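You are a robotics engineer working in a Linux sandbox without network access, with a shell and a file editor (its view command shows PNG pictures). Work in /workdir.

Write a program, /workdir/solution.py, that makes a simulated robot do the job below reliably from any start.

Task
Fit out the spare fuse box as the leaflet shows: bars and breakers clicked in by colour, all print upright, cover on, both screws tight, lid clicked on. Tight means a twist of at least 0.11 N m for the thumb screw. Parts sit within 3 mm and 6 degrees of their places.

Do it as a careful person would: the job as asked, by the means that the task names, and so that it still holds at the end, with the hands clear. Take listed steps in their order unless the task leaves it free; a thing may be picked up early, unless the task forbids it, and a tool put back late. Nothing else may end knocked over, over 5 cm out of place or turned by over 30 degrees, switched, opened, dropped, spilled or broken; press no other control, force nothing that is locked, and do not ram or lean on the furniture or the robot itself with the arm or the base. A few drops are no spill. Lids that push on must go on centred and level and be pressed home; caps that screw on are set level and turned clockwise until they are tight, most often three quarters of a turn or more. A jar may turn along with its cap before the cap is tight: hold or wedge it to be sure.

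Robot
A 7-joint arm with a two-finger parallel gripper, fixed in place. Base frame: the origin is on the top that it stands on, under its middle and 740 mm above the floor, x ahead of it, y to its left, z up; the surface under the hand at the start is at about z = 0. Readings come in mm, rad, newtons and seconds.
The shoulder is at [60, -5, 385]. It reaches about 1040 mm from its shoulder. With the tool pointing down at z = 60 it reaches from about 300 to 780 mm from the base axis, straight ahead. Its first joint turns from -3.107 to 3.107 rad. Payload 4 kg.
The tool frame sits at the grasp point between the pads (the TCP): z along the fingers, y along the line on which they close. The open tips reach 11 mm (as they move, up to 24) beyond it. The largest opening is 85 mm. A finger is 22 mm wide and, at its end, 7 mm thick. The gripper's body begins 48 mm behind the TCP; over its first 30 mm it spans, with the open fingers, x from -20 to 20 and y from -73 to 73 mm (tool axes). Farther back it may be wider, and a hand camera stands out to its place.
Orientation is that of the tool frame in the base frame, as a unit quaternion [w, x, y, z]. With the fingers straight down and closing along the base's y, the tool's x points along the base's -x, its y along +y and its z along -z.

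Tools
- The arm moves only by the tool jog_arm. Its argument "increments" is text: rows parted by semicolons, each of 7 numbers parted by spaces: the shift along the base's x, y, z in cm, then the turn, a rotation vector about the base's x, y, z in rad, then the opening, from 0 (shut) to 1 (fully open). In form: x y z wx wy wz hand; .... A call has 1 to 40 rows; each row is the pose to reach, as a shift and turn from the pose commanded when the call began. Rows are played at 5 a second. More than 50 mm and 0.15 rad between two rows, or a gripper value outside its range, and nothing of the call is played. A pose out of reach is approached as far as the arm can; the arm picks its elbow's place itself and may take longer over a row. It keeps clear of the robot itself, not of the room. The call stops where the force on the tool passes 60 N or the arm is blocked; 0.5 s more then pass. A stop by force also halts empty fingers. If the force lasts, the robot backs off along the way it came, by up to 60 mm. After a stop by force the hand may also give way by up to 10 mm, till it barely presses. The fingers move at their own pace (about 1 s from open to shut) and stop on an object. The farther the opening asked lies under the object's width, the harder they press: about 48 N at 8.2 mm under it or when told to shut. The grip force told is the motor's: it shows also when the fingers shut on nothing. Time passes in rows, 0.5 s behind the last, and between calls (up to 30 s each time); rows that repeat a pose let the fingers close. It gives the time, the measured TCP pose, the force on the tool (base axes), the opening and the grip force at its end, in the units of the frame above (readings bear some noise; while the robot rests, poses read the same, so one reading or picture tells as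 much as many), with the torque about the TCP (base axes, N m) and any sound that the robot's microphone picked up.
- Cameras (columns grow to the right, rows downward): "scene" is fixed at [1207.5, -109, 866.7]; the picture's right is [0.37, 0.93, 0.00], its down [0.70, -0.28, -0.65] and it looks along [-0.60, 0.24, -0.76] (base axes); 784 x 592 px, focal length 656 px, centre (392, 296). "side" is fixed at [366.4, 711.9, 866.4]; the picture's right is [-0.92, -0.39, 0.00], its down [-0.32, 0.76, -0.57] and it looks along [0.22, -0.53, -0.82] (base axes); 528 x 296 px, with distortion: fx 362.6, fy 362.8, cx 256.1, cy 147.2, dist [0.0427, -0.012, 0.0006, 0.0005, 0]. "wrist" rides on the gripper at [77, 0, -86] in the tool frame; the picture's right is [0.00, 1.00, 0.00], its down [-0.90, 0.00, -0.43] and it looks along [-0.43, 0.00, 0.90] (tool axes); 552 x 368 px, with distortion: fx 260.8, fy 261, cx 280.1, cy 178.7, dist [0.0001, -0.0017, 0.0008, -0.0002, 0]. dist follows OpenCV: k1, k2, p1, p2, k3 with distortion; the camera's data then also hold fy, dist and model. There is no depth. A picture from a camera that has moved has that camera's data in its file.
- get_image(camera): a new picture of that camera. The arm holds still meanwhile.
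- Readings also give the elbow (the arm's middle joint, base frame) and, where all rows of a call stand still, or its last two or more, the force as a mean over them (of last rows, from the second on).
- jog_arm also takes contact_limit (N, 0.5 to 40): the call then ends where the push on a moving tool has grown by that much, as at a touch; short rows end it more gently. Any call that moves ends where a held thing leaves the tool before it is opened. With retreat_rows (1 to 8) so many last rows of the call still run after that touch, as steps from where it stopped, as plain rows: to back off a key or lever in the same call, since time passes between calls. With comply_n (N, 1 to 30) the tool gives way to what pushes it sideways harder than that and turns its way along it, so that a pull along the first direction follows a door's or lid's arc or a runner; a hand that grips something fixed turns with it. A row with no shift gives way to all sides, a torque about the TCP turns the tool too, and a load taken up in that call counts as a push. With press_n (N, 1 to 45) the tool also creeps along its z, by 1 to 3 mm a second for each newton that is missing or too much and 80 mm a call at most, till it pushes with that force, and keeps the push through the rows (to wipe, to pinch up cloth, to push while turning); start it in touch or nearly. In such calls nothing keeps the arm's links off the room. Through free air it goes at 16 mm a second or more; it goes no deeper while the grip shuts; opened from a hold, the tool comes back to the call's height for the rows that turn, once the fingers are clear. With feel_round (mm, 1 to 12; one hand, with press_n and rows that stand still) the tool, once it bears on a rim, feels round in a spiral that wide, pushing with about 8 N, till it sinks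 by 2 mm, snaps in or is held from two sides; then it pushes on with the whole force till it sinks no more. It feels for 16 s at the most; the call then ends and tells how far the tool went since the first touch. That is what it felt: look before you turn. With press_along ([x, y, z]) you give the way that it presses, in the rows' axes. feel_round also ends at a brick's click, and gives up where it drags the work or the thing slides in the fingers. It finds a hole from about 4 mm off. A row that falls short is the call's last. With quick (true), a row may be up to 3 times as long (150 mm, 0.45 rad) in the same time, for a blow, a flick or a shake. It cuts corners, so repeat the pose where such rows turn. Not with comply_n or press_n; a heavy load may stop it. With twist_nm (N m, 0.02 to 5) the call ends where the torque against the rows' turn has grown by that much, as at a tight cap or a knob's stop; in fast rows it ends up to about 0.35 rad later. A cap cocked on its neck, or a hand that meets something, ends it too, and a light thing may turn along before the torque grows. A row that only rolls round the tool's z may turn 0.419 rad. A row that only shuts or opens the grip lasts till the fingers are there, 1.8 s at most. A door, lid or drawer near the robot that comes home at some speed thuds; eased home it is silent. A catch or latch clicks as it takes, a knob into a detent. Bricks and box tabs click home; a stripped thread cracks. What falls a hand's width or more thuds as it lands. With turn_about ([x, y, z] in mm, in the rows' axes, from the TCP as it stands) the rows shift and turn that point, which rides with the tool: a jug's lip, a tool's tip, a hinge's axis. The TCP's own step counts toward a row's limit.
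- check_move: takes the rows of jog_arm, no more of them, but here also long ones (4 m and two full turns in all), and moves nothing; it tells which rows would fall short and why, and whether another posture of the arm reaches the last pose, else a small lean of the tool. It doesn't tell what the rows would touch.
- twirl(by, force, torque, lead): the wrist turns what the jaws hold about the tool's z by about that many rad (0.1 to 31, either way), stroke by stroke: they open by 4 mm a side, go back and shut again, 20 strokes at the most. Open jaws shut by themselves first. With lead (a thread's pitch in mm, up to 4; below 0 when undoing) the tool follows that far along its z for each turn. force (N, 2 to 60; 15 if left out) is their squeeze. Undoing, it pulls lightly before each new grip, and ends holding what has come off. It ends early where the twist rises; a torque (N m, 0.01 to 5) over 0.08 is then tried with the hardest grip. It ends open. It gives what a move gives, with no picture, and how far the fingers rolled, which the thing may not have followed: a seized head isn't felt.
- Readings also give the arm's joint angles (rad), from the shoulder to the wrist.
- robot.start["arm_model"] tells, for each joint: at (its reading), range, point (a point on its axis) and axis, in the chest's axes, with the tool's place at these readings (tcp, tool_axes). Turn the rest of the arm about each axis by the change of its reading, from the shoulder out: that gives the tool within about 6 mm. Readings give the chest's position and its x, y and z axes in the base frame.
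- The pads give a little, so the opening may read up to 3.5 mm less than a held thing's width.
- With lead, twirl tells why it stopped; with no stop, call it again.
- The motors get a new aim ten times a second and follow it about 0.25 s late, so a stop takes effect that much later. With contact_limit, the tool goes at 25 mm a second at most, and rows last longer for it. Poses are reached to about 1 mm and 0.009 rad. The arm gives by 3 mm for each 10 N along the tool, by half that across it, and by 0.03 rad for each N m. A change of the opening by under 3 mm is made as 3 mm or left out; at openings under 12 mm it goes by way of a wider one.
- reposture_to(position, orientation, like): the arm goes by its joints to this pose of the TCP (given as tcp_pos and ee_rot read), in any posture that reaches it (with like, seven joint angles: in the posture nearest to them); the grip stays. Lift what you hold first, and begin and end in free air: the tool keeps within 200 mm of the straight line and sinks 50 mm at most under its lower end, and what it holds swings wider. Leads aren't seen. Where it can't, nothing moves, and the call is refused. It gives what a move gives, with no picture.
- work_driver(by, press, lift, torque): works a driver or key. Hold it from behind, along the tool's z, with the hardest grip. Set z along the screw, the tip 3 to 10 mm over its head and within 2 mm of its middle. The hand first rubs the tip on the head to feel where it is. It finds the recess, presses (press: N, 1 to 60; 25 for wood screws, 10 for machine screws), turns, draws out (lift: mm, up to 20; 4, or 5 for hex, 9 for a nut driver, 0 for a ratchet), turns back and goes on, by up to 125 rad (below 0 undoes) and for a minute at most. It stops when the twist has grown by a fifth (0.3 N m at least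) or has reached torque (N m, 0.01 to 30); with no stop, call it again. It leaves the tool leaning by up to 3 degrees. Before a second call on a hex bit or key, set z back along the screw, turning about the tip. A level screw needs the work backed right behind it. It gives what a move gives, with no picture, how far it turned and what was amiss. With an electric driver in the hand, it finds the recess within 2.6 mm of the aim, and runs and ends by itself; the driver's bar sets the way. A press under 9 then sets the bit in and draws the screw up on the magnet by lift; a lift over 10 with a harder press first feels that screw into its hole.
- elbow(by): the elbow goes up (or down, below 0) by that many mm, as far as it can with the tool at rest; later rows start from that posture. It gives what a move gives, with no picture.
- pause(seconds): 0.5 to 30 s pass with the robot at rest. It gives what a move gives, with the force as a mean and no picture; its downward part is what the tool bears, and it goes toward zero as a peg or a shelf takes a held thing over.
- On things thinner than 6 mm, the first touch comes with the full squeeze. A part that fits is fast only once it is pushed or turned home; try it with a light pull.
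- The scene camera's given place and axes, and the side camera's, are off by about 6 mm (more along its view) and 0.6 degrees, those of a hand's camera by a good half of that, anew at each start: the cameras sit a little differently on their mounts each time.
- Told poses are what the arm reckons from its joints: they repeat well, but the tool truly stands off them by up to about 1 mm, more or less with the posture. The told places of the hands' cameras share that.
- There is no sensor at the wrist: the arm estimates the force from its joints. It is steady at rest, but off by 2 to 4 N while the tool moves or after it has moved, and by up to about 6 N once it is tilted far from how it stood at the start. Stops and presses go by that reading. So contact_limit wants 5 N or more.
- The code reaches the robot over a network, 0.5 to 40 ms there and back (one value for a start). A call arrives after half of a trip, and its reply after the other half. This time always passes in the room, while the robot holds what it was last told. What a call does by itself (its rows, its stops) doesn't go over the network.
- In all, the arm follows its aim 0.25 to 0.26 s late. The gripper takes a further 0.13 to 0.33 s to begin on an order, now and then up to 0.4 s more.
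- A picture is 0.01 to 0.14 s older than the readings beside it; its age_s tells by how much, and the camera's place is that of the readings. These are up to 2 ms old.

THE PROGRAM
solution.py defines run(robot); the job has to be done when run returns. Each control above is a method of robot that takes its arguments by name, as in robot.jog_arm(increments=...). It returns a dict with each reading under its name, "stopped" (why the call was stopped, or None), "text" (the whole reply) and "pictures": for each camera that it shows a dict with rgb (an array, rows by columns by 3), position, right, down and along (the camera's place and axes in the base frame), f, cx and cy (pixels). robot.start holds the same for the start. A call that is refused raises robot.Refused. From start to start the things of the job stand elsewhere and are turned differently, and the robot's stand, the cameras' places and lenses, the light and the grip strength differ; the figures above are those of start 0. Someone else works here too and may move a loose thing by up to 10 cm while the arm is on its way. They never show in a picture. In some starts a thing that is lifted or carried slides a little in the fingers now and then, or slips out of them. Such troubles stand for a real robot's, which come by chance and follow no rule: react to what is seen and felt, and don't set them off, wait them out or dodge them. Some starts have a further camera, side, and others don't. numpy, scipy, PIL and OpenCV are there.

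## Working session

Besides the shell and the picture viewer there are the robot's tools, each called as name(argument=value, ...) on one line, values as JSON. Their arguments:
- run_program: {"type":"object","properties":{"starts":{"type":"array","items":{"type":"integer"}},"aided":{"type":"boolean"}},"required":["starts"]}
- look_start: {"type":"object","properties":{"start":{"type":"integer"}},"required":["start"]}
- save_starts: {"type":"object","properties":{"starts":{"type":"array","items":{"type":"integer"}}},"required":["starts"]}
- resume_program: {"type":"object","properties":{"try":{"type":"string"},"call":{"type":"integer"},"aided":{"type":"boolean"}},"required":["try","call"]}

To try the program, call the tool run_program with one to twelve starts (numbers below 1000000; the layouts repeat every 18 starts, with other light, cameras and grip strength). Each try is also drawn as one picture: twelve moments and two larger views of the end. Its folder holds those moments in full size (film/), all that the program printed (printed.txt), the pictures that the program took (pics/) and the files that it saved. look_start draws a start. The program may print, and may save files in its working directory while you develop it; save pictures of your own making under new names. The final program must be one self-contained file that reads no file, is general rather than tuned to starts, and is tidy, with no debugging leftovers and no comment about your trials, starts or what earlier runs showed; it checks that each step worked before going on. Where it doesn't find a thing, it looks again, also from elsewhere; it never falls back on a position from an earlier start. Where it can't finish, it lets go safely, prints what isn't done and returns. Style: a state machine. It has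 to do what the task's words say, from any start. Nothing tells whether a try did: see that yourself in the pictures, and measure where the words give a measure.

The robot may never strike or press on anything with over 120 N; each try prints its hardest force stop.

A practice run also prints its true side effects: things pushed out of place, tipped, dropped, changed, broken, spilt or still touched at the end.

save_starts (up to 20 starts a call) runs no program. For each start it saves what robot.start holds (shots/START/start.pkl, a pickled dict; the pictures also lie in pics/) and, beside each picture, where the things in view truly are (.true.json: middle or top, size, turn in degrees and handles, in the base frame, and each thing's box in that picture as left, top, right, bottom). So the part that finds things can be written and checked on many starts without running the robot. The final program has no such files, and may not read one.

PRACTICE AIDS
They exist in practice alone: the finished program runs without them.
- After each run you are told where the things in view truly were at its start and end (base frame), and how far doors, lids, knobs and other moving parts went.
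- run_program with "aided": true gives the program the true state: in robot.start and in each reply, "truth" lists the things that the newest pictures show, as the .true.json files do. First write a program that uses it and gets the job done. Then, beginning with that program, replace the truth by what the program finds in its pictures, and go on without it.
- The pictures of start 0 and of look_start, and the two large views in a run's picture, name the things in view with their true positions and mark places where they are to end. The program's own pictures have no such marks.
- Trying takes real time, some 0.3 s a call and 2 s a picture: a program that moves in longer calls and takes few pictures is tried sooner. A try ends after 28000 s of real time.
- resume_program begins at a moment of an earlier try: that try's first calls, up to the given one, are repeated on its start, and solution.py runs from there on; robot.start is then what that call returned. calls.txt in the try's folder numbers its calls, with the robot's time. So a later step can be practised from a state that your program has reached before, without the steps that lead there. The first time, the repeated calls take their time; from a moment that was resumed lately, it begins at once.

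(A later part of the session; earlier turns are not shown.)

View /workdir/v/o.png

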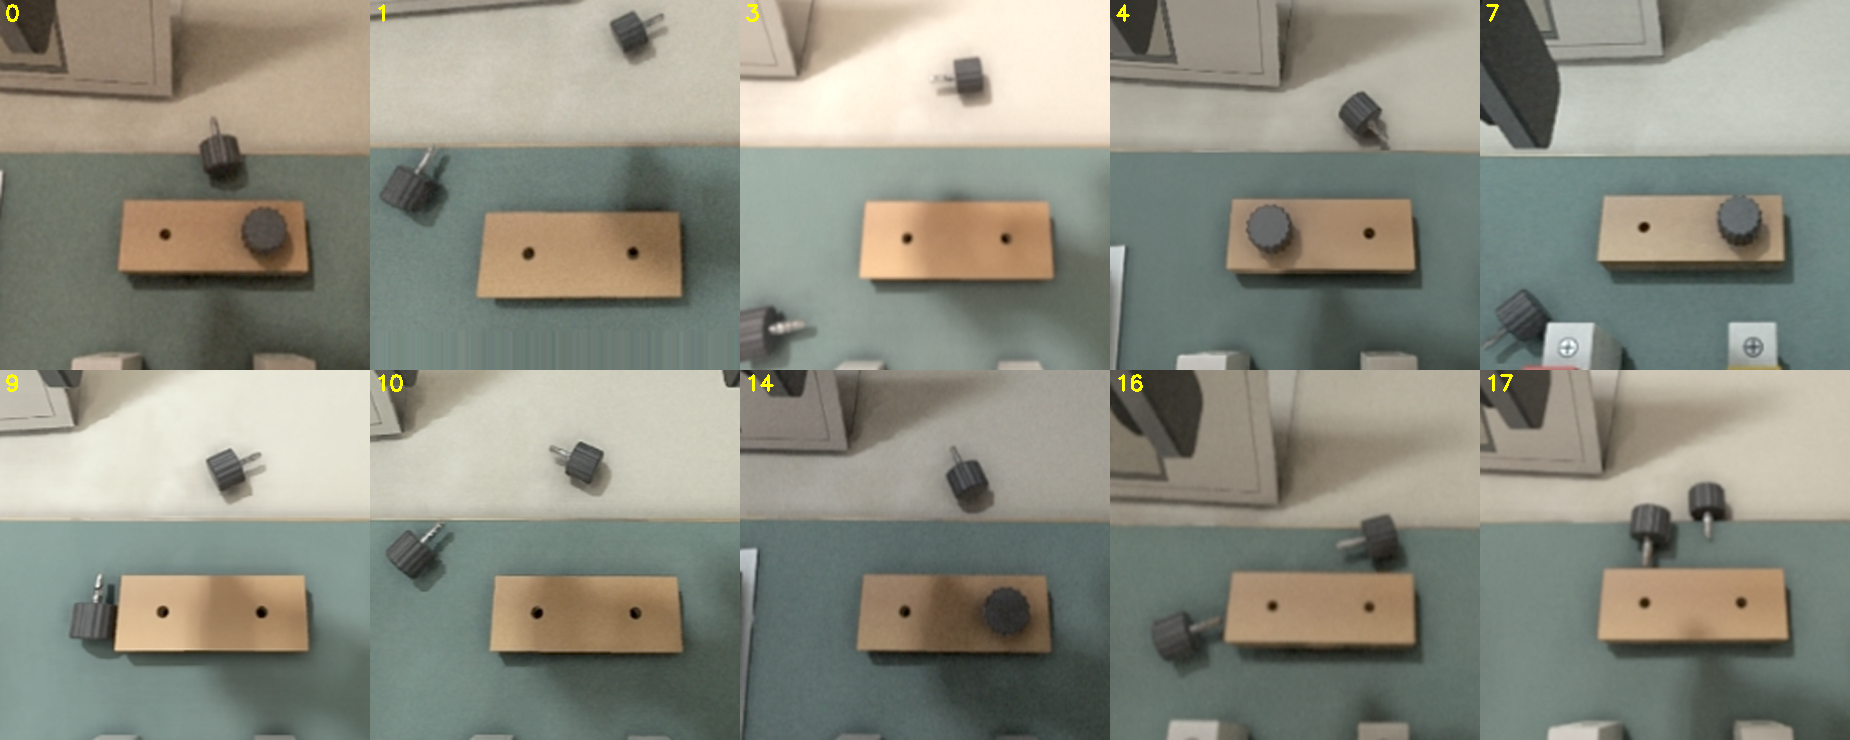

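```bash
cd /workdir; ls; ls src dev runs; wc -l src/*.py
```

```text
__pycache__
dev
pics
runs
shots
solution.py
src
start0
tools_list.py
v
dev:
_r.py
a1.py
a2.py
a3.py
a4.py
a5.py
a6.py
b0.pk
b1.pk
b10.pk
b14.pk
b16.pk
b17.pk
b3.pk
b4.pk
b7.pk
b9.pk
ba.py
base0.py
build.sh
c1.py
c2.py
c3.py
c4.py
c5.py
c6.py
c7.py
c8.py
cl.py
col.py
e1.py
e2.py
e3.py
h1.py
hook.py
k1.py
lg.sh
lib.py
m1.py
mont.py
mounts.pk
p1.py
pk.py
res.py
s1.py
s2.py
samples.pk
tri.py
v.py
w0.pk
w1.pk
w10.pk
w14.pk
w16.pk
w17.pk
w3.pk
w4.pk
w7.pk
w9.pk
worlds.pk
x1.py
xlib.py

runs:
002_start4
003_start5
004_start5
005_start5
006_start0
006_start1
006_start10
006_start14
006_start16
006_start17
006_start3
006_start4
006_start7
006_start9
007_start1
008_start1
009_start1
010_start1
011_start1
012_start1
013_start1

src:
10_geom.py
20_shapes.py
25_parts.py
30_view.py
35_search.py
40_hand.py
50_arm.py
60_bench.py
65_plan.py
70_eye.py
80_job.py
  113 src/10_geom.py
  164 src/20_shapes.py
  100 src/25_parts.py
  271 src/30_view.py
  183 src/35_search.py
  124 src/40_hand.py
  167 src/50_arm.py
   81 src/60_bench.py
  244 src/65_plan.py
   85 src/70_eye.py
  272 src/80_job.py
 1804 total
```

```bash
cd /workdir; cat src/10_geom.py src/20_shapes.py src/25_parts.py
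```

```text
import itertools
from collections import namedtuple
from functools import cached_property, lru_cache

import cv2
import numpy as np
from scipy.spatial.transform import Rotation

# ----------------------------------------------------------------------------
# Geometry. Lengths are in mm, angles in rad, poses are 4 x 4 matrices.
# ----------------------------------------------------------------------------

X, Y, Z = np.eye(3)
DEG = np.pi / 180


def pose(rot=None, pos=(0, 0, 0)):
    result = np.eye(4)
    if rot is not None:
        result[:3, :3] = rot
    result[:3, 3] = pos
    return result


def shift(x=0.0, y=0.0, z=0.0):
    return pose(None, (x, y, z))


def rotation(vector):
    return cv2.Rodrigues(np.asarray(vector, float))[0]


def rotation_vector(rot):
    return Rotation.from_matrix(rot).as_rotvec()


def turn(axis, angle):
    return pose(rotation(np.asarray(axis) * angle))


def inverse(frame):
    return pose(frame[:3, :3].T, -frame[:3, :3].T @ frame[:3, 3])


def apply(frame, points):
    return np.asarray(points) @ frame[:3, :3].T + frame[:3, 3]


def unit(vectors):
    return vectors / np.maximum(np.linalg.norm(vectors, axis=-1, keepdims=True), 1e-9)


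def yaw_of(frame):
    return np.arctan2(frame[1, 0], frame[0, 0])


def angle_between(a, b):
    return np.arccos(np.clip(np.dot(unit(a), unit(b)), -1, 1))


def gap(a, b):
    """Distance and angle from one pose to another."""
    cosine = (np.trace(a[:3, :3].T @ b[:3, :3]) - 1) / 2
    return np.linalg.norm(a[:3, 3] - b[:3, 3]), np.arccos(np.clip(cosine, -1, 1))


def swing(a, b):
    """The shortest rotation that takes direction a to direction b."""
    return rotation(unit(np.cross(a, b)) * angle_between(a, b))


def nudged(frame, step, about):
    """The pose shifted by step[:3] and turned by step[3:] about a point, in the outer axes."""
    rot = rotation(step[3:])
    return pose(rot, about - rot @ about + step[:3]) @ frame


def spread(low, high, step):
    """The middles of equal pieces, about one step long, between two values."""
    count = max(1, int(round((high - low) / step)))
    return low + (np.arange(count) + 0.5) * (high - low) / count


def span(low, high, step):
    """Values from low to high, both included, at most one step apart."""
    return np.linspace(low, high, int(np.ceil((high - low) / step - 1e-9)) + 1)


def grid(*axes):
    return np.stack(np.meshgrid(*axes, indexing='ij'), -1).reshape(-1, len(axes))


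def directions(count):
    """Unit vectors spread evenly over all sides."""
    z, angle = spread(-1, 1, 2 / count), np.arange(count) * np.pi * (3 - np.sqrt(5))
    return np.c_[np.sqrt(1 - z * z) * np.cos(angle), np.sqrt(1 - z * z) * np.sin(angle), z]


def evenly(weights, count):
    """So many indices, each drawn about as often as its weight says."""
    return np.searchsorted(np.cumsum(weights), spread(0, 1, 1 / count) * np.sum(weights))


def poses(rot, pos):
    """Many poses at once; the two arguments broadcast."""
    shape = np.broadcast_shapes(np.shape(rot)[:-2], np.shape(pos)[:-1])
    result = np.tile(np.eye(4), shape + (1, 1))
    result[..., :3, :3], result[..., :3, 3] = rot, pos
    return result


def rotations(vectors):
    return Rotation.from_rotvec(np.array(vectors, float)).as_matrix()


# ----------------------------------------------------------------------------
# Shapes of the things, as blocks and upright rods. Origin: middle of the underside.
# ----------------------------------------------------------------------------

(AIR, WHITE, BLACK, GREEN, RED, BLUE, YELLOW, PURPLE, BRASS, STEEL,
 WOOD, SMOKE, MAT, TABLE, PAPER) = range(15)
PRINT = 0.5     # depth given to printed patches and holes, which are no obstacles
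SKETCH = 48     # points of each kind in a shape's sketch
SIDES = directions(90)


class Shape:
    """blocks: (x0, x1, y0, y1, z0, z1, material); rods: (x, y, radius, z0, z1, material).

    Where two overlap, the later one shows.
    """

    def __init__(self, blocks, rods=(), step=3.0):
        blocks = np.array(blocks, float).reshape(-1, 7)
        self.rods = np.array(rods, float).reshape(-1, 6)
        self.material = np.r_[blocks[:, 6], self.rods[:, 5]].astype(int)
        swell = 1e-4 * np.arange(len(self.material))[:, None]
        self.low = np.sort(blocks[:, :6].reshape(-1, 3, 2))[..., 0] - swell[:len(blocks)]
        self.high = np.sort(blocks[:, :6].reshape(-1, 3, 2))[..., 1] + swell[:len(blocks)]
        self.rods[:, 3:5] += swell[len(blocks):] * [-1, 1]
        x, y, radius, z0, z1 = self.rods[:, :5].T
        low = np.r_[self.low, np.c_[x - radius, y - radius, z0]]
        high = np.r_[self.high, np.c_[x + radius, y + radius, z1]]
        self.pieces = np.stack([low, high], 1)
        self.hulls = self.pieces[(high - low).min(1) > PRINT + 0.1]
        self.bounds = np.array([low.min(0), high.max(0)])
        self.middle = self.bounds.mean(0)
        self.radius = np.linalg.norm(self.bounds[1] - self.middle)
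        self.corners = grid(*self.bounds.T)
        self.step = step
        self.sketches = {}
        self.edge_points, self.edge_ways = self._edges()

    def material_at(self, points):
        within = ((points[:, None] > self.low) & (points[:, None] < self.high)).all(-1)
        x, y, radius, z0, z1 = self.rods[:, :5].T
        round_ = np.hypot(points[:, :1] - x, points[:, 1:2] - y) < radius
        within = np.c_[within, round_ & (points[:, 2:] > z0) & (points[:, 2:] < z1)]
        last = within.shape[1] - 1 - within[:, ::-1].argmax(1)
        return np.where(within.any(1), self.material[last], AIR)

    def _edges(self):
        """Points on the creases and colour borders, with the direction of each."""
        points, ways, sides = [], [], []
        for low, high in zip(self.low, self.high):
            for axis in range(3):
                if high[axis] - low[axis] < 2.0:
                    continue
                values = [[a, b] for a, b in zip(low, high)]
                values[axis] = spread(low[axis], high[axis], self.step)
                for point in grid(*values):
                    points.append(point)
                    ways.append(np.eye(3)[axis])
                    sides.append(np.eye(3)[axis - 1])
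        for x, y, radius, z0, z1, _ in self.rods:
            for z, angle in grid([z0, z1], spread(0, 2 * np.pi, min(self.step / radius, 0.8))):
                points.append([x + radius * np.cos(angle), y + radius * np.sin(angle), z])
                ways.append([-np.sin(angle), np.cos(angle), 0])
                sides.append(Z)
        points, ways, sides = np.array(points), np.array(ways), np.array(sides)
        round_about = np.array([self.material_at(points + 0.2 * (a * sides + b * np.cross(ways, sides)))
                                for a, b in grid([-1, 1], [-1, 1])])
        filled = (round_about != AIR).sum(0)
        mixed = np.where(round_about == AIR, 99, round_about).min(0) != round_about.max(0)
        real = (filled % 2 == 1) | ((filled == 2) & mixed)
        return points[real], ways[real]

    def edges_from(self, eye):
        """The edge points together with the outlines that the rods show to an eye."""
        points, ways = [self.edge_points], [self.edge_ways]
        for x, y, radius, z0, z1, _ in self.rods:
            distance = np.hypot(eye[0] - x, eye[1] - y)
            if z1 - z0 > 4 and distance > 1.5 * radius:
                angle = np.arctan2(eye[1] - y, eye[0] - x) + np.arccos(radius / distance) * np.array([-1, 1])
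                angle, z = grid(angle, spread(z0, z1, self.step)).T
                points.append(np.c_[x + radius * np.cos(angle), y + radius * np.sin(angle), z])
                ways.append(np.tile(Z, (len(z), 1)))
        return np.concatenate(points), np.concatenate(ways)

    def aspect(self, eye, fineness):
        """The edges that an eye of this angular fineness sees.

        For each: point, direction, a step across it, the materials before and after, the change of normal.
        """
        points, ways = self.edges_from(eye)
        distance = np.linalg.norm(points - eye, axis=1)
        keep = np.linalg.norm(np.cross(ways, points - eye), axis=1) > 0.3 * distance
        keep &= (1 - self.cast(eye, points - eye)[0]) * distance < 0.5
        points, ways, distance = points[keep], ways[keep], distance[keep]
        aside = unit(np.cross(ways, points - eye)) * (fineness * distance)[:, None]
        (depth0, left, normal0), (depth1, right, normal1) = (self.cast(eye, points + s * aside - eye) for s in (-1, 1))
        jump = np.abs(np.minimum(depth0, 9) - np.minimum(depth1, 9)) * distance > 6
        keep = (left != right) | (left != AIR) & (jump | ((normal0 * normal1).sum(1) < 0.5))
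        return [field[keep] for field in (points, ways, aside, left, right, normal1 - normal0)]

    def sketch(self, index):
        """A few points on the faces and edges that show from one of SIDES: faces, materials, edges, directions."""
        if index not in self.sketches:
            eye = self.middle + SIDES[index] * (250 + self.radius)
            across = swing(Z, SIDES[index])[:, :2]
            rays = self.middle - eye + grid(*[spread(-1.2, 1.2, 0.04)] * 2) @ across.T * self.radius
            length, material, _ = self.cast(eye, rays)
            share = np.bincount(material)[material] ** -0.5 * (material != AIR)
            faces = evenly(share, SKETCH)
            points, ways, _, left, right, _ = self.aspect(eye, 0.004)
            edges = evenly(np.where(left != right, 1.0, 0.4), SKETCH)
            self.sketches[index] = (eye + rays[faces] * length[faces, None], material[faces], points[edges], ways[edges])
        return self.sketches[index]

    def cast(self, eye, rays):
        """Where rays from the eye first hit: length in rays (inf for a miss), material, normal."""
        rays = np.where(np.abs(rays) < 1e-9, 1e-9, rays)
        eye = np.broadcast_to(eye, rays.shape)
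        rows = np.arange(len(rays))
        a, b = (self.low - eye[:, None]) / rays[:, None], (self.high - eye[:, None]) / rays[:, None]
        enter, leave = np.minimum(a, b), np.maximum(a, b).min(-1)
        face = enter.argmax(-1)
        enter = enter.max(-1)
        if len(self.rods):
            offset = eye[:, None, :2] - self.rods[:, :2]
            square = (rays[:, :2] ** 2).sum(1)[:, None]
            half = (offset * rays[:, None, :2]).sum(-1) / square
            room = half ** 2 - ((offset ** 2).sum(-1) - self.rods[:, 2] ** 2) / square
            root = np.sqrt(np.maximum(room, 0))
            a, b = (self.rods[:, 3] - eye[:, 2:]) / rays[:, 2:], (self.rods[:, 4] - eye[:, 2:]) / rays[:, 2:]
            face = np.c_[face, np.where(np.minimum(a, b) > -half - root, 2, 3)]
            enter = np.c_[enter, np.maximum(np.minimum(a, b), -half - root)]
            leave = np.c_[leave, np.where(room > 0, np.minimum(np.maximum(a, b), root - half), -np.inf)]
        enter = np.where((enter < leave) & (enter > 0), enter, np.inf)
        first = enter.argmin(1)
        length, face = enter[rows, first], face[rows, first]
        hit = np.isfinite(length)
        normal = -np.sign(rays) * (face[:, None] == np.arange(3))
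        curved = hit & (face == 3)
        if curved.any():
            spot = eye[curved] + rays[curved] * length[curved, None]
            normal[curved, :2] = unit(spot[:, :2] - self.rods[first[curved] - len(self.low), :2])
        return length, np.where(hit, self.material[first], AIR), normal * hit[:, None]


def block(x, y, z, material):
    """A block from its three ranges; a single number stands for a range about zero."""
    return tuple(v for r in (x, y, z) for v in ((-r, r) if np.isscalar(r) else r)) + (material,)


def patch(x, y, z, material):
    return block(x, y, (z - PRINT, z), material)


def spot(x, y, radius, z, material):
    return x, y, radius, z - PRINT, z, material


def walls(outer, inner, z, material):
    """Four walls between two half sizes."""
    return ([block((s * inner[0], s * outer[0]), outer[1], z, material) for s in (-1, 1)]
            + [block(outer[0], (s * inner[1], s * outer[1]), z, material) for s in (-1, 1)])


STRIP = (GREEN, RED, BLUE, YELLOW, PURPLE)


def box_shape():
    blocks = [block(130, 85, (0, 3), STEEL), block(124, 74, (3, 7), WHITE)]
    blocks += walls((124, 74), (117, 67), (7, 22), WHITE) + walls((119.5, 69.5), (117, 67), (22, 30), WHITE)
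    blocks += [block(70, 17.5, (13.5, 14.5), STEEL)]
    blocks += [patch((x - 5, x + 5), 2.5, 14.5, BLACK) for x in range(-50, 51, 25)]
    blocks += [patch((18 * k - 26, 18 * k - 10), (-60.5, -43.5), 7, colour) for k, colour in enumerate(STRIP)]
    for s, colour in ((-1, BLUE), (1, GREEN)):
        blocks += [block((s * 63.5, s * 67.5), 12, (14.5, 26.5), WHITE),
                   block((s * 12, s * 68), (49, 61), (7, 21), WHITE),
                   block((s * 20, s * 60), (53.5, 56.5), (21, 26), colour),
                   patch((s * 72, s * 84), (49.2, 60.8), 7, colour)]
    rods = [rod for x in (-105, 105) for rod in
            ((x, 0, 6.5, 7, 45, WHITE), (x, 0, 6.5, 45, 59, BRASS), spot(x, 0, 3, 59, BLACK))]
    return Shape(blocks, rods, step=5)


def module_shape(half, colour):
    blocks = [block(half, 40, (6, 50), WHITE), block(half, 22.5, (50, 67), colour),
              patch(half - 1, (1, 21), 67, WHITE), block(half - 2, (-15, -7), (67, 75), BLACK)]
    blocks += [block(half, (s * 18, s * 40), (0, 6), WHITE) for s in (-1, 1)]
    return Shape(blocks)


def bar_shape(colour):
    blocks = [block(28, 6, (6, 16), colour), block(26, 3.8, (16, 22), BRASS)]
    blocks += [block(28, (s * 2, s * 6), (0, 6), colour) for s in (-1, 1)]
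    return Shape(blocks, [(x, 0, 2.5, 22, 23, STEEL) for x in spread(-26, 26, 8.7)], step=2.2)


def cover_shape():
    blocks = walls((124, 74), (121, 71), (0, 37), WHITE) + walls((124, 74), (64, 23.5), (37, 40), WHITE)
    blocks += walls((67, 27), (64, 23.5), (40, 52), WHITE)
    blocks += [patch((-56, -38), (-62, -55), 40, YELLOW), patch((-51, -43), (-55, -47), 40, YELLOW)]
    return Shape(blocks, [spot(x, 0, 3, 40, BLACK) for x in (-105, 105)], step=5)


def leaflet_shape():
    """The panel, with its foot edge along x and its print towards z."""
    blocks = [block(210, (0, 300), (-4, 0), PAPER), patch((46, 154), (14, 84), 0, STEEL)]
    blocks += [patch(200, (y - 2, y + 2), 0, STEEL) for y in (12, 100, 187, 274)]
    blocks += [patch((x - 2, x + 2), (y, 274), 0, STEEL) for x, y in ((-200, 12), (-100, 100), (0, 12), (100, 100), (200, 12))]
    return Shape(blocks, step=12)


class Kind:
    """What is known of one sort of thing.

    marks: (material, point) of the spots by which it is told at first sight.
    faces: where the pads may take it: the closing axis, and the ranges along it and the next two axes.
    tumbles: (axis, quarter turns) to the other poses in which it stays on a level top.
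    turns: how many equal looks it has in a turn about its own z (0: it is round).
    slant: how far the hand may lean against the thing's z when it is fitted.
    """

    def __init__(self, shape, marks, faces=(), tumbles=(), turns=1, slant=0.0, upright=np.eye(4)):
        self.shape, self.marks, self.faces = shape, marks, faces
        self.tumbles, self.turns, self.slant = tumbles, turns, slant
        self.spins = poses(rotations(np.outer(np.arange(turns or 24) * 2 * np.pi / (turns or 24), Z)), np.zeros(3))
        self.rests = [upright]
        for axis, quarters in tumbles:
            rest = turn(axis, quarters * np.pi / 2)
            self.rests.append(shift(z=-apply(rest, shape.corners)[:, 2].min()) @ rest)

    def levelled(self, frame):
        """The nearest pose in which the thing lies or stands squarely."""
        up = frame[2, :3]
        square = up * [1, 1, 0] if self.turns == 0 and abs(up[2]) < 0.7 else up * (np.abs(up) == np.abs(up).max())
        return nudged(frame, np.r_[0, 0, 0, rotation_vector(swing(frame[:3, :3] @ square, Z))], apply(frame, self.shape.middle))


def module_kind(half, colour):
    marks = [(BLACK, (0, -11, 71)), (WHITE, (0, 0, 35))] if colour == WHITE else [(colour, (0, -6, 60))]
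    faces = [(1, (-22.5, 22.5), (50, 67), (-half, half)), (0, (-half, half), (-22, 22), (10, 62))]
    return Kind(module_shape(half, colour), marks, faces, [(Y, 1), (Y, -1), (X, 1), (X, -1)])


def bar_kind(colour):
    faces = [(0, (-28, 28), (-6, 6), (0, 16)), (1, (-6, 6), (0, 16), (-20, 20)), (2, (0, 23), (-20, 20), (-4, 4))]
    return Kind(bar_shape(colour), [(colour, (0, 0, 9))], faces, [(X, 1), (X, 2)], turns=2)


BOARD = Shape([block(420, 155, (0, 10), MAT)], step=12)
LEAFLET = leaflet_shape()
BOX = Kind(box_shape(), [(BRASS, (x, 0, 56)) for x in (-105, 105)])
HOLDER = Kind(Shape([block(42, 16, (0, 16), WOOD)], [spot(x, 0, 2.5, 16, BLACK) for x in (-22, 22)]),
              [(WOOD, (0, 0, 16))], turns=2)
BARS = {colour: bar_kind(colour) for colour in (BLUE, GREEN)}
MAIN = module_kind(17.75, WHITE)
BREAKERS = {colour: module_kind(8.75, colour) for colour in STRIP}
COVER = Kind(cover_shape(), [(YELLOW, (-47, -56, 40)), (BLACK, (-105, 0, 40))],
             [(1, (-27, 27), (40, 52), (-67, 67))], slant=65 * DEG)
SCREW = Kind(Shape([], [(0, 0, 2, 0, 14, STEEL), (0, 0, 9.6, 14, 29, BLACK)], step=1.5), [(BLACK, (0, 0, 22))],
             [(1, (-9.6, 9.6), (14, 29), (-2, 2))], [(Y, 1), (Y, 2)], turns=0, slant=62 * DEG, upright=shift(z=-14))
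LID = Kind(Shape([block(70.5, 30, (0, 20), SMOKE)], step=4), [(SMOKE, (0, 0, 20))],
           [(1, (-30, 30), (3, 20), (-70, 70))], turns=2, slant=25 * DEG)
```

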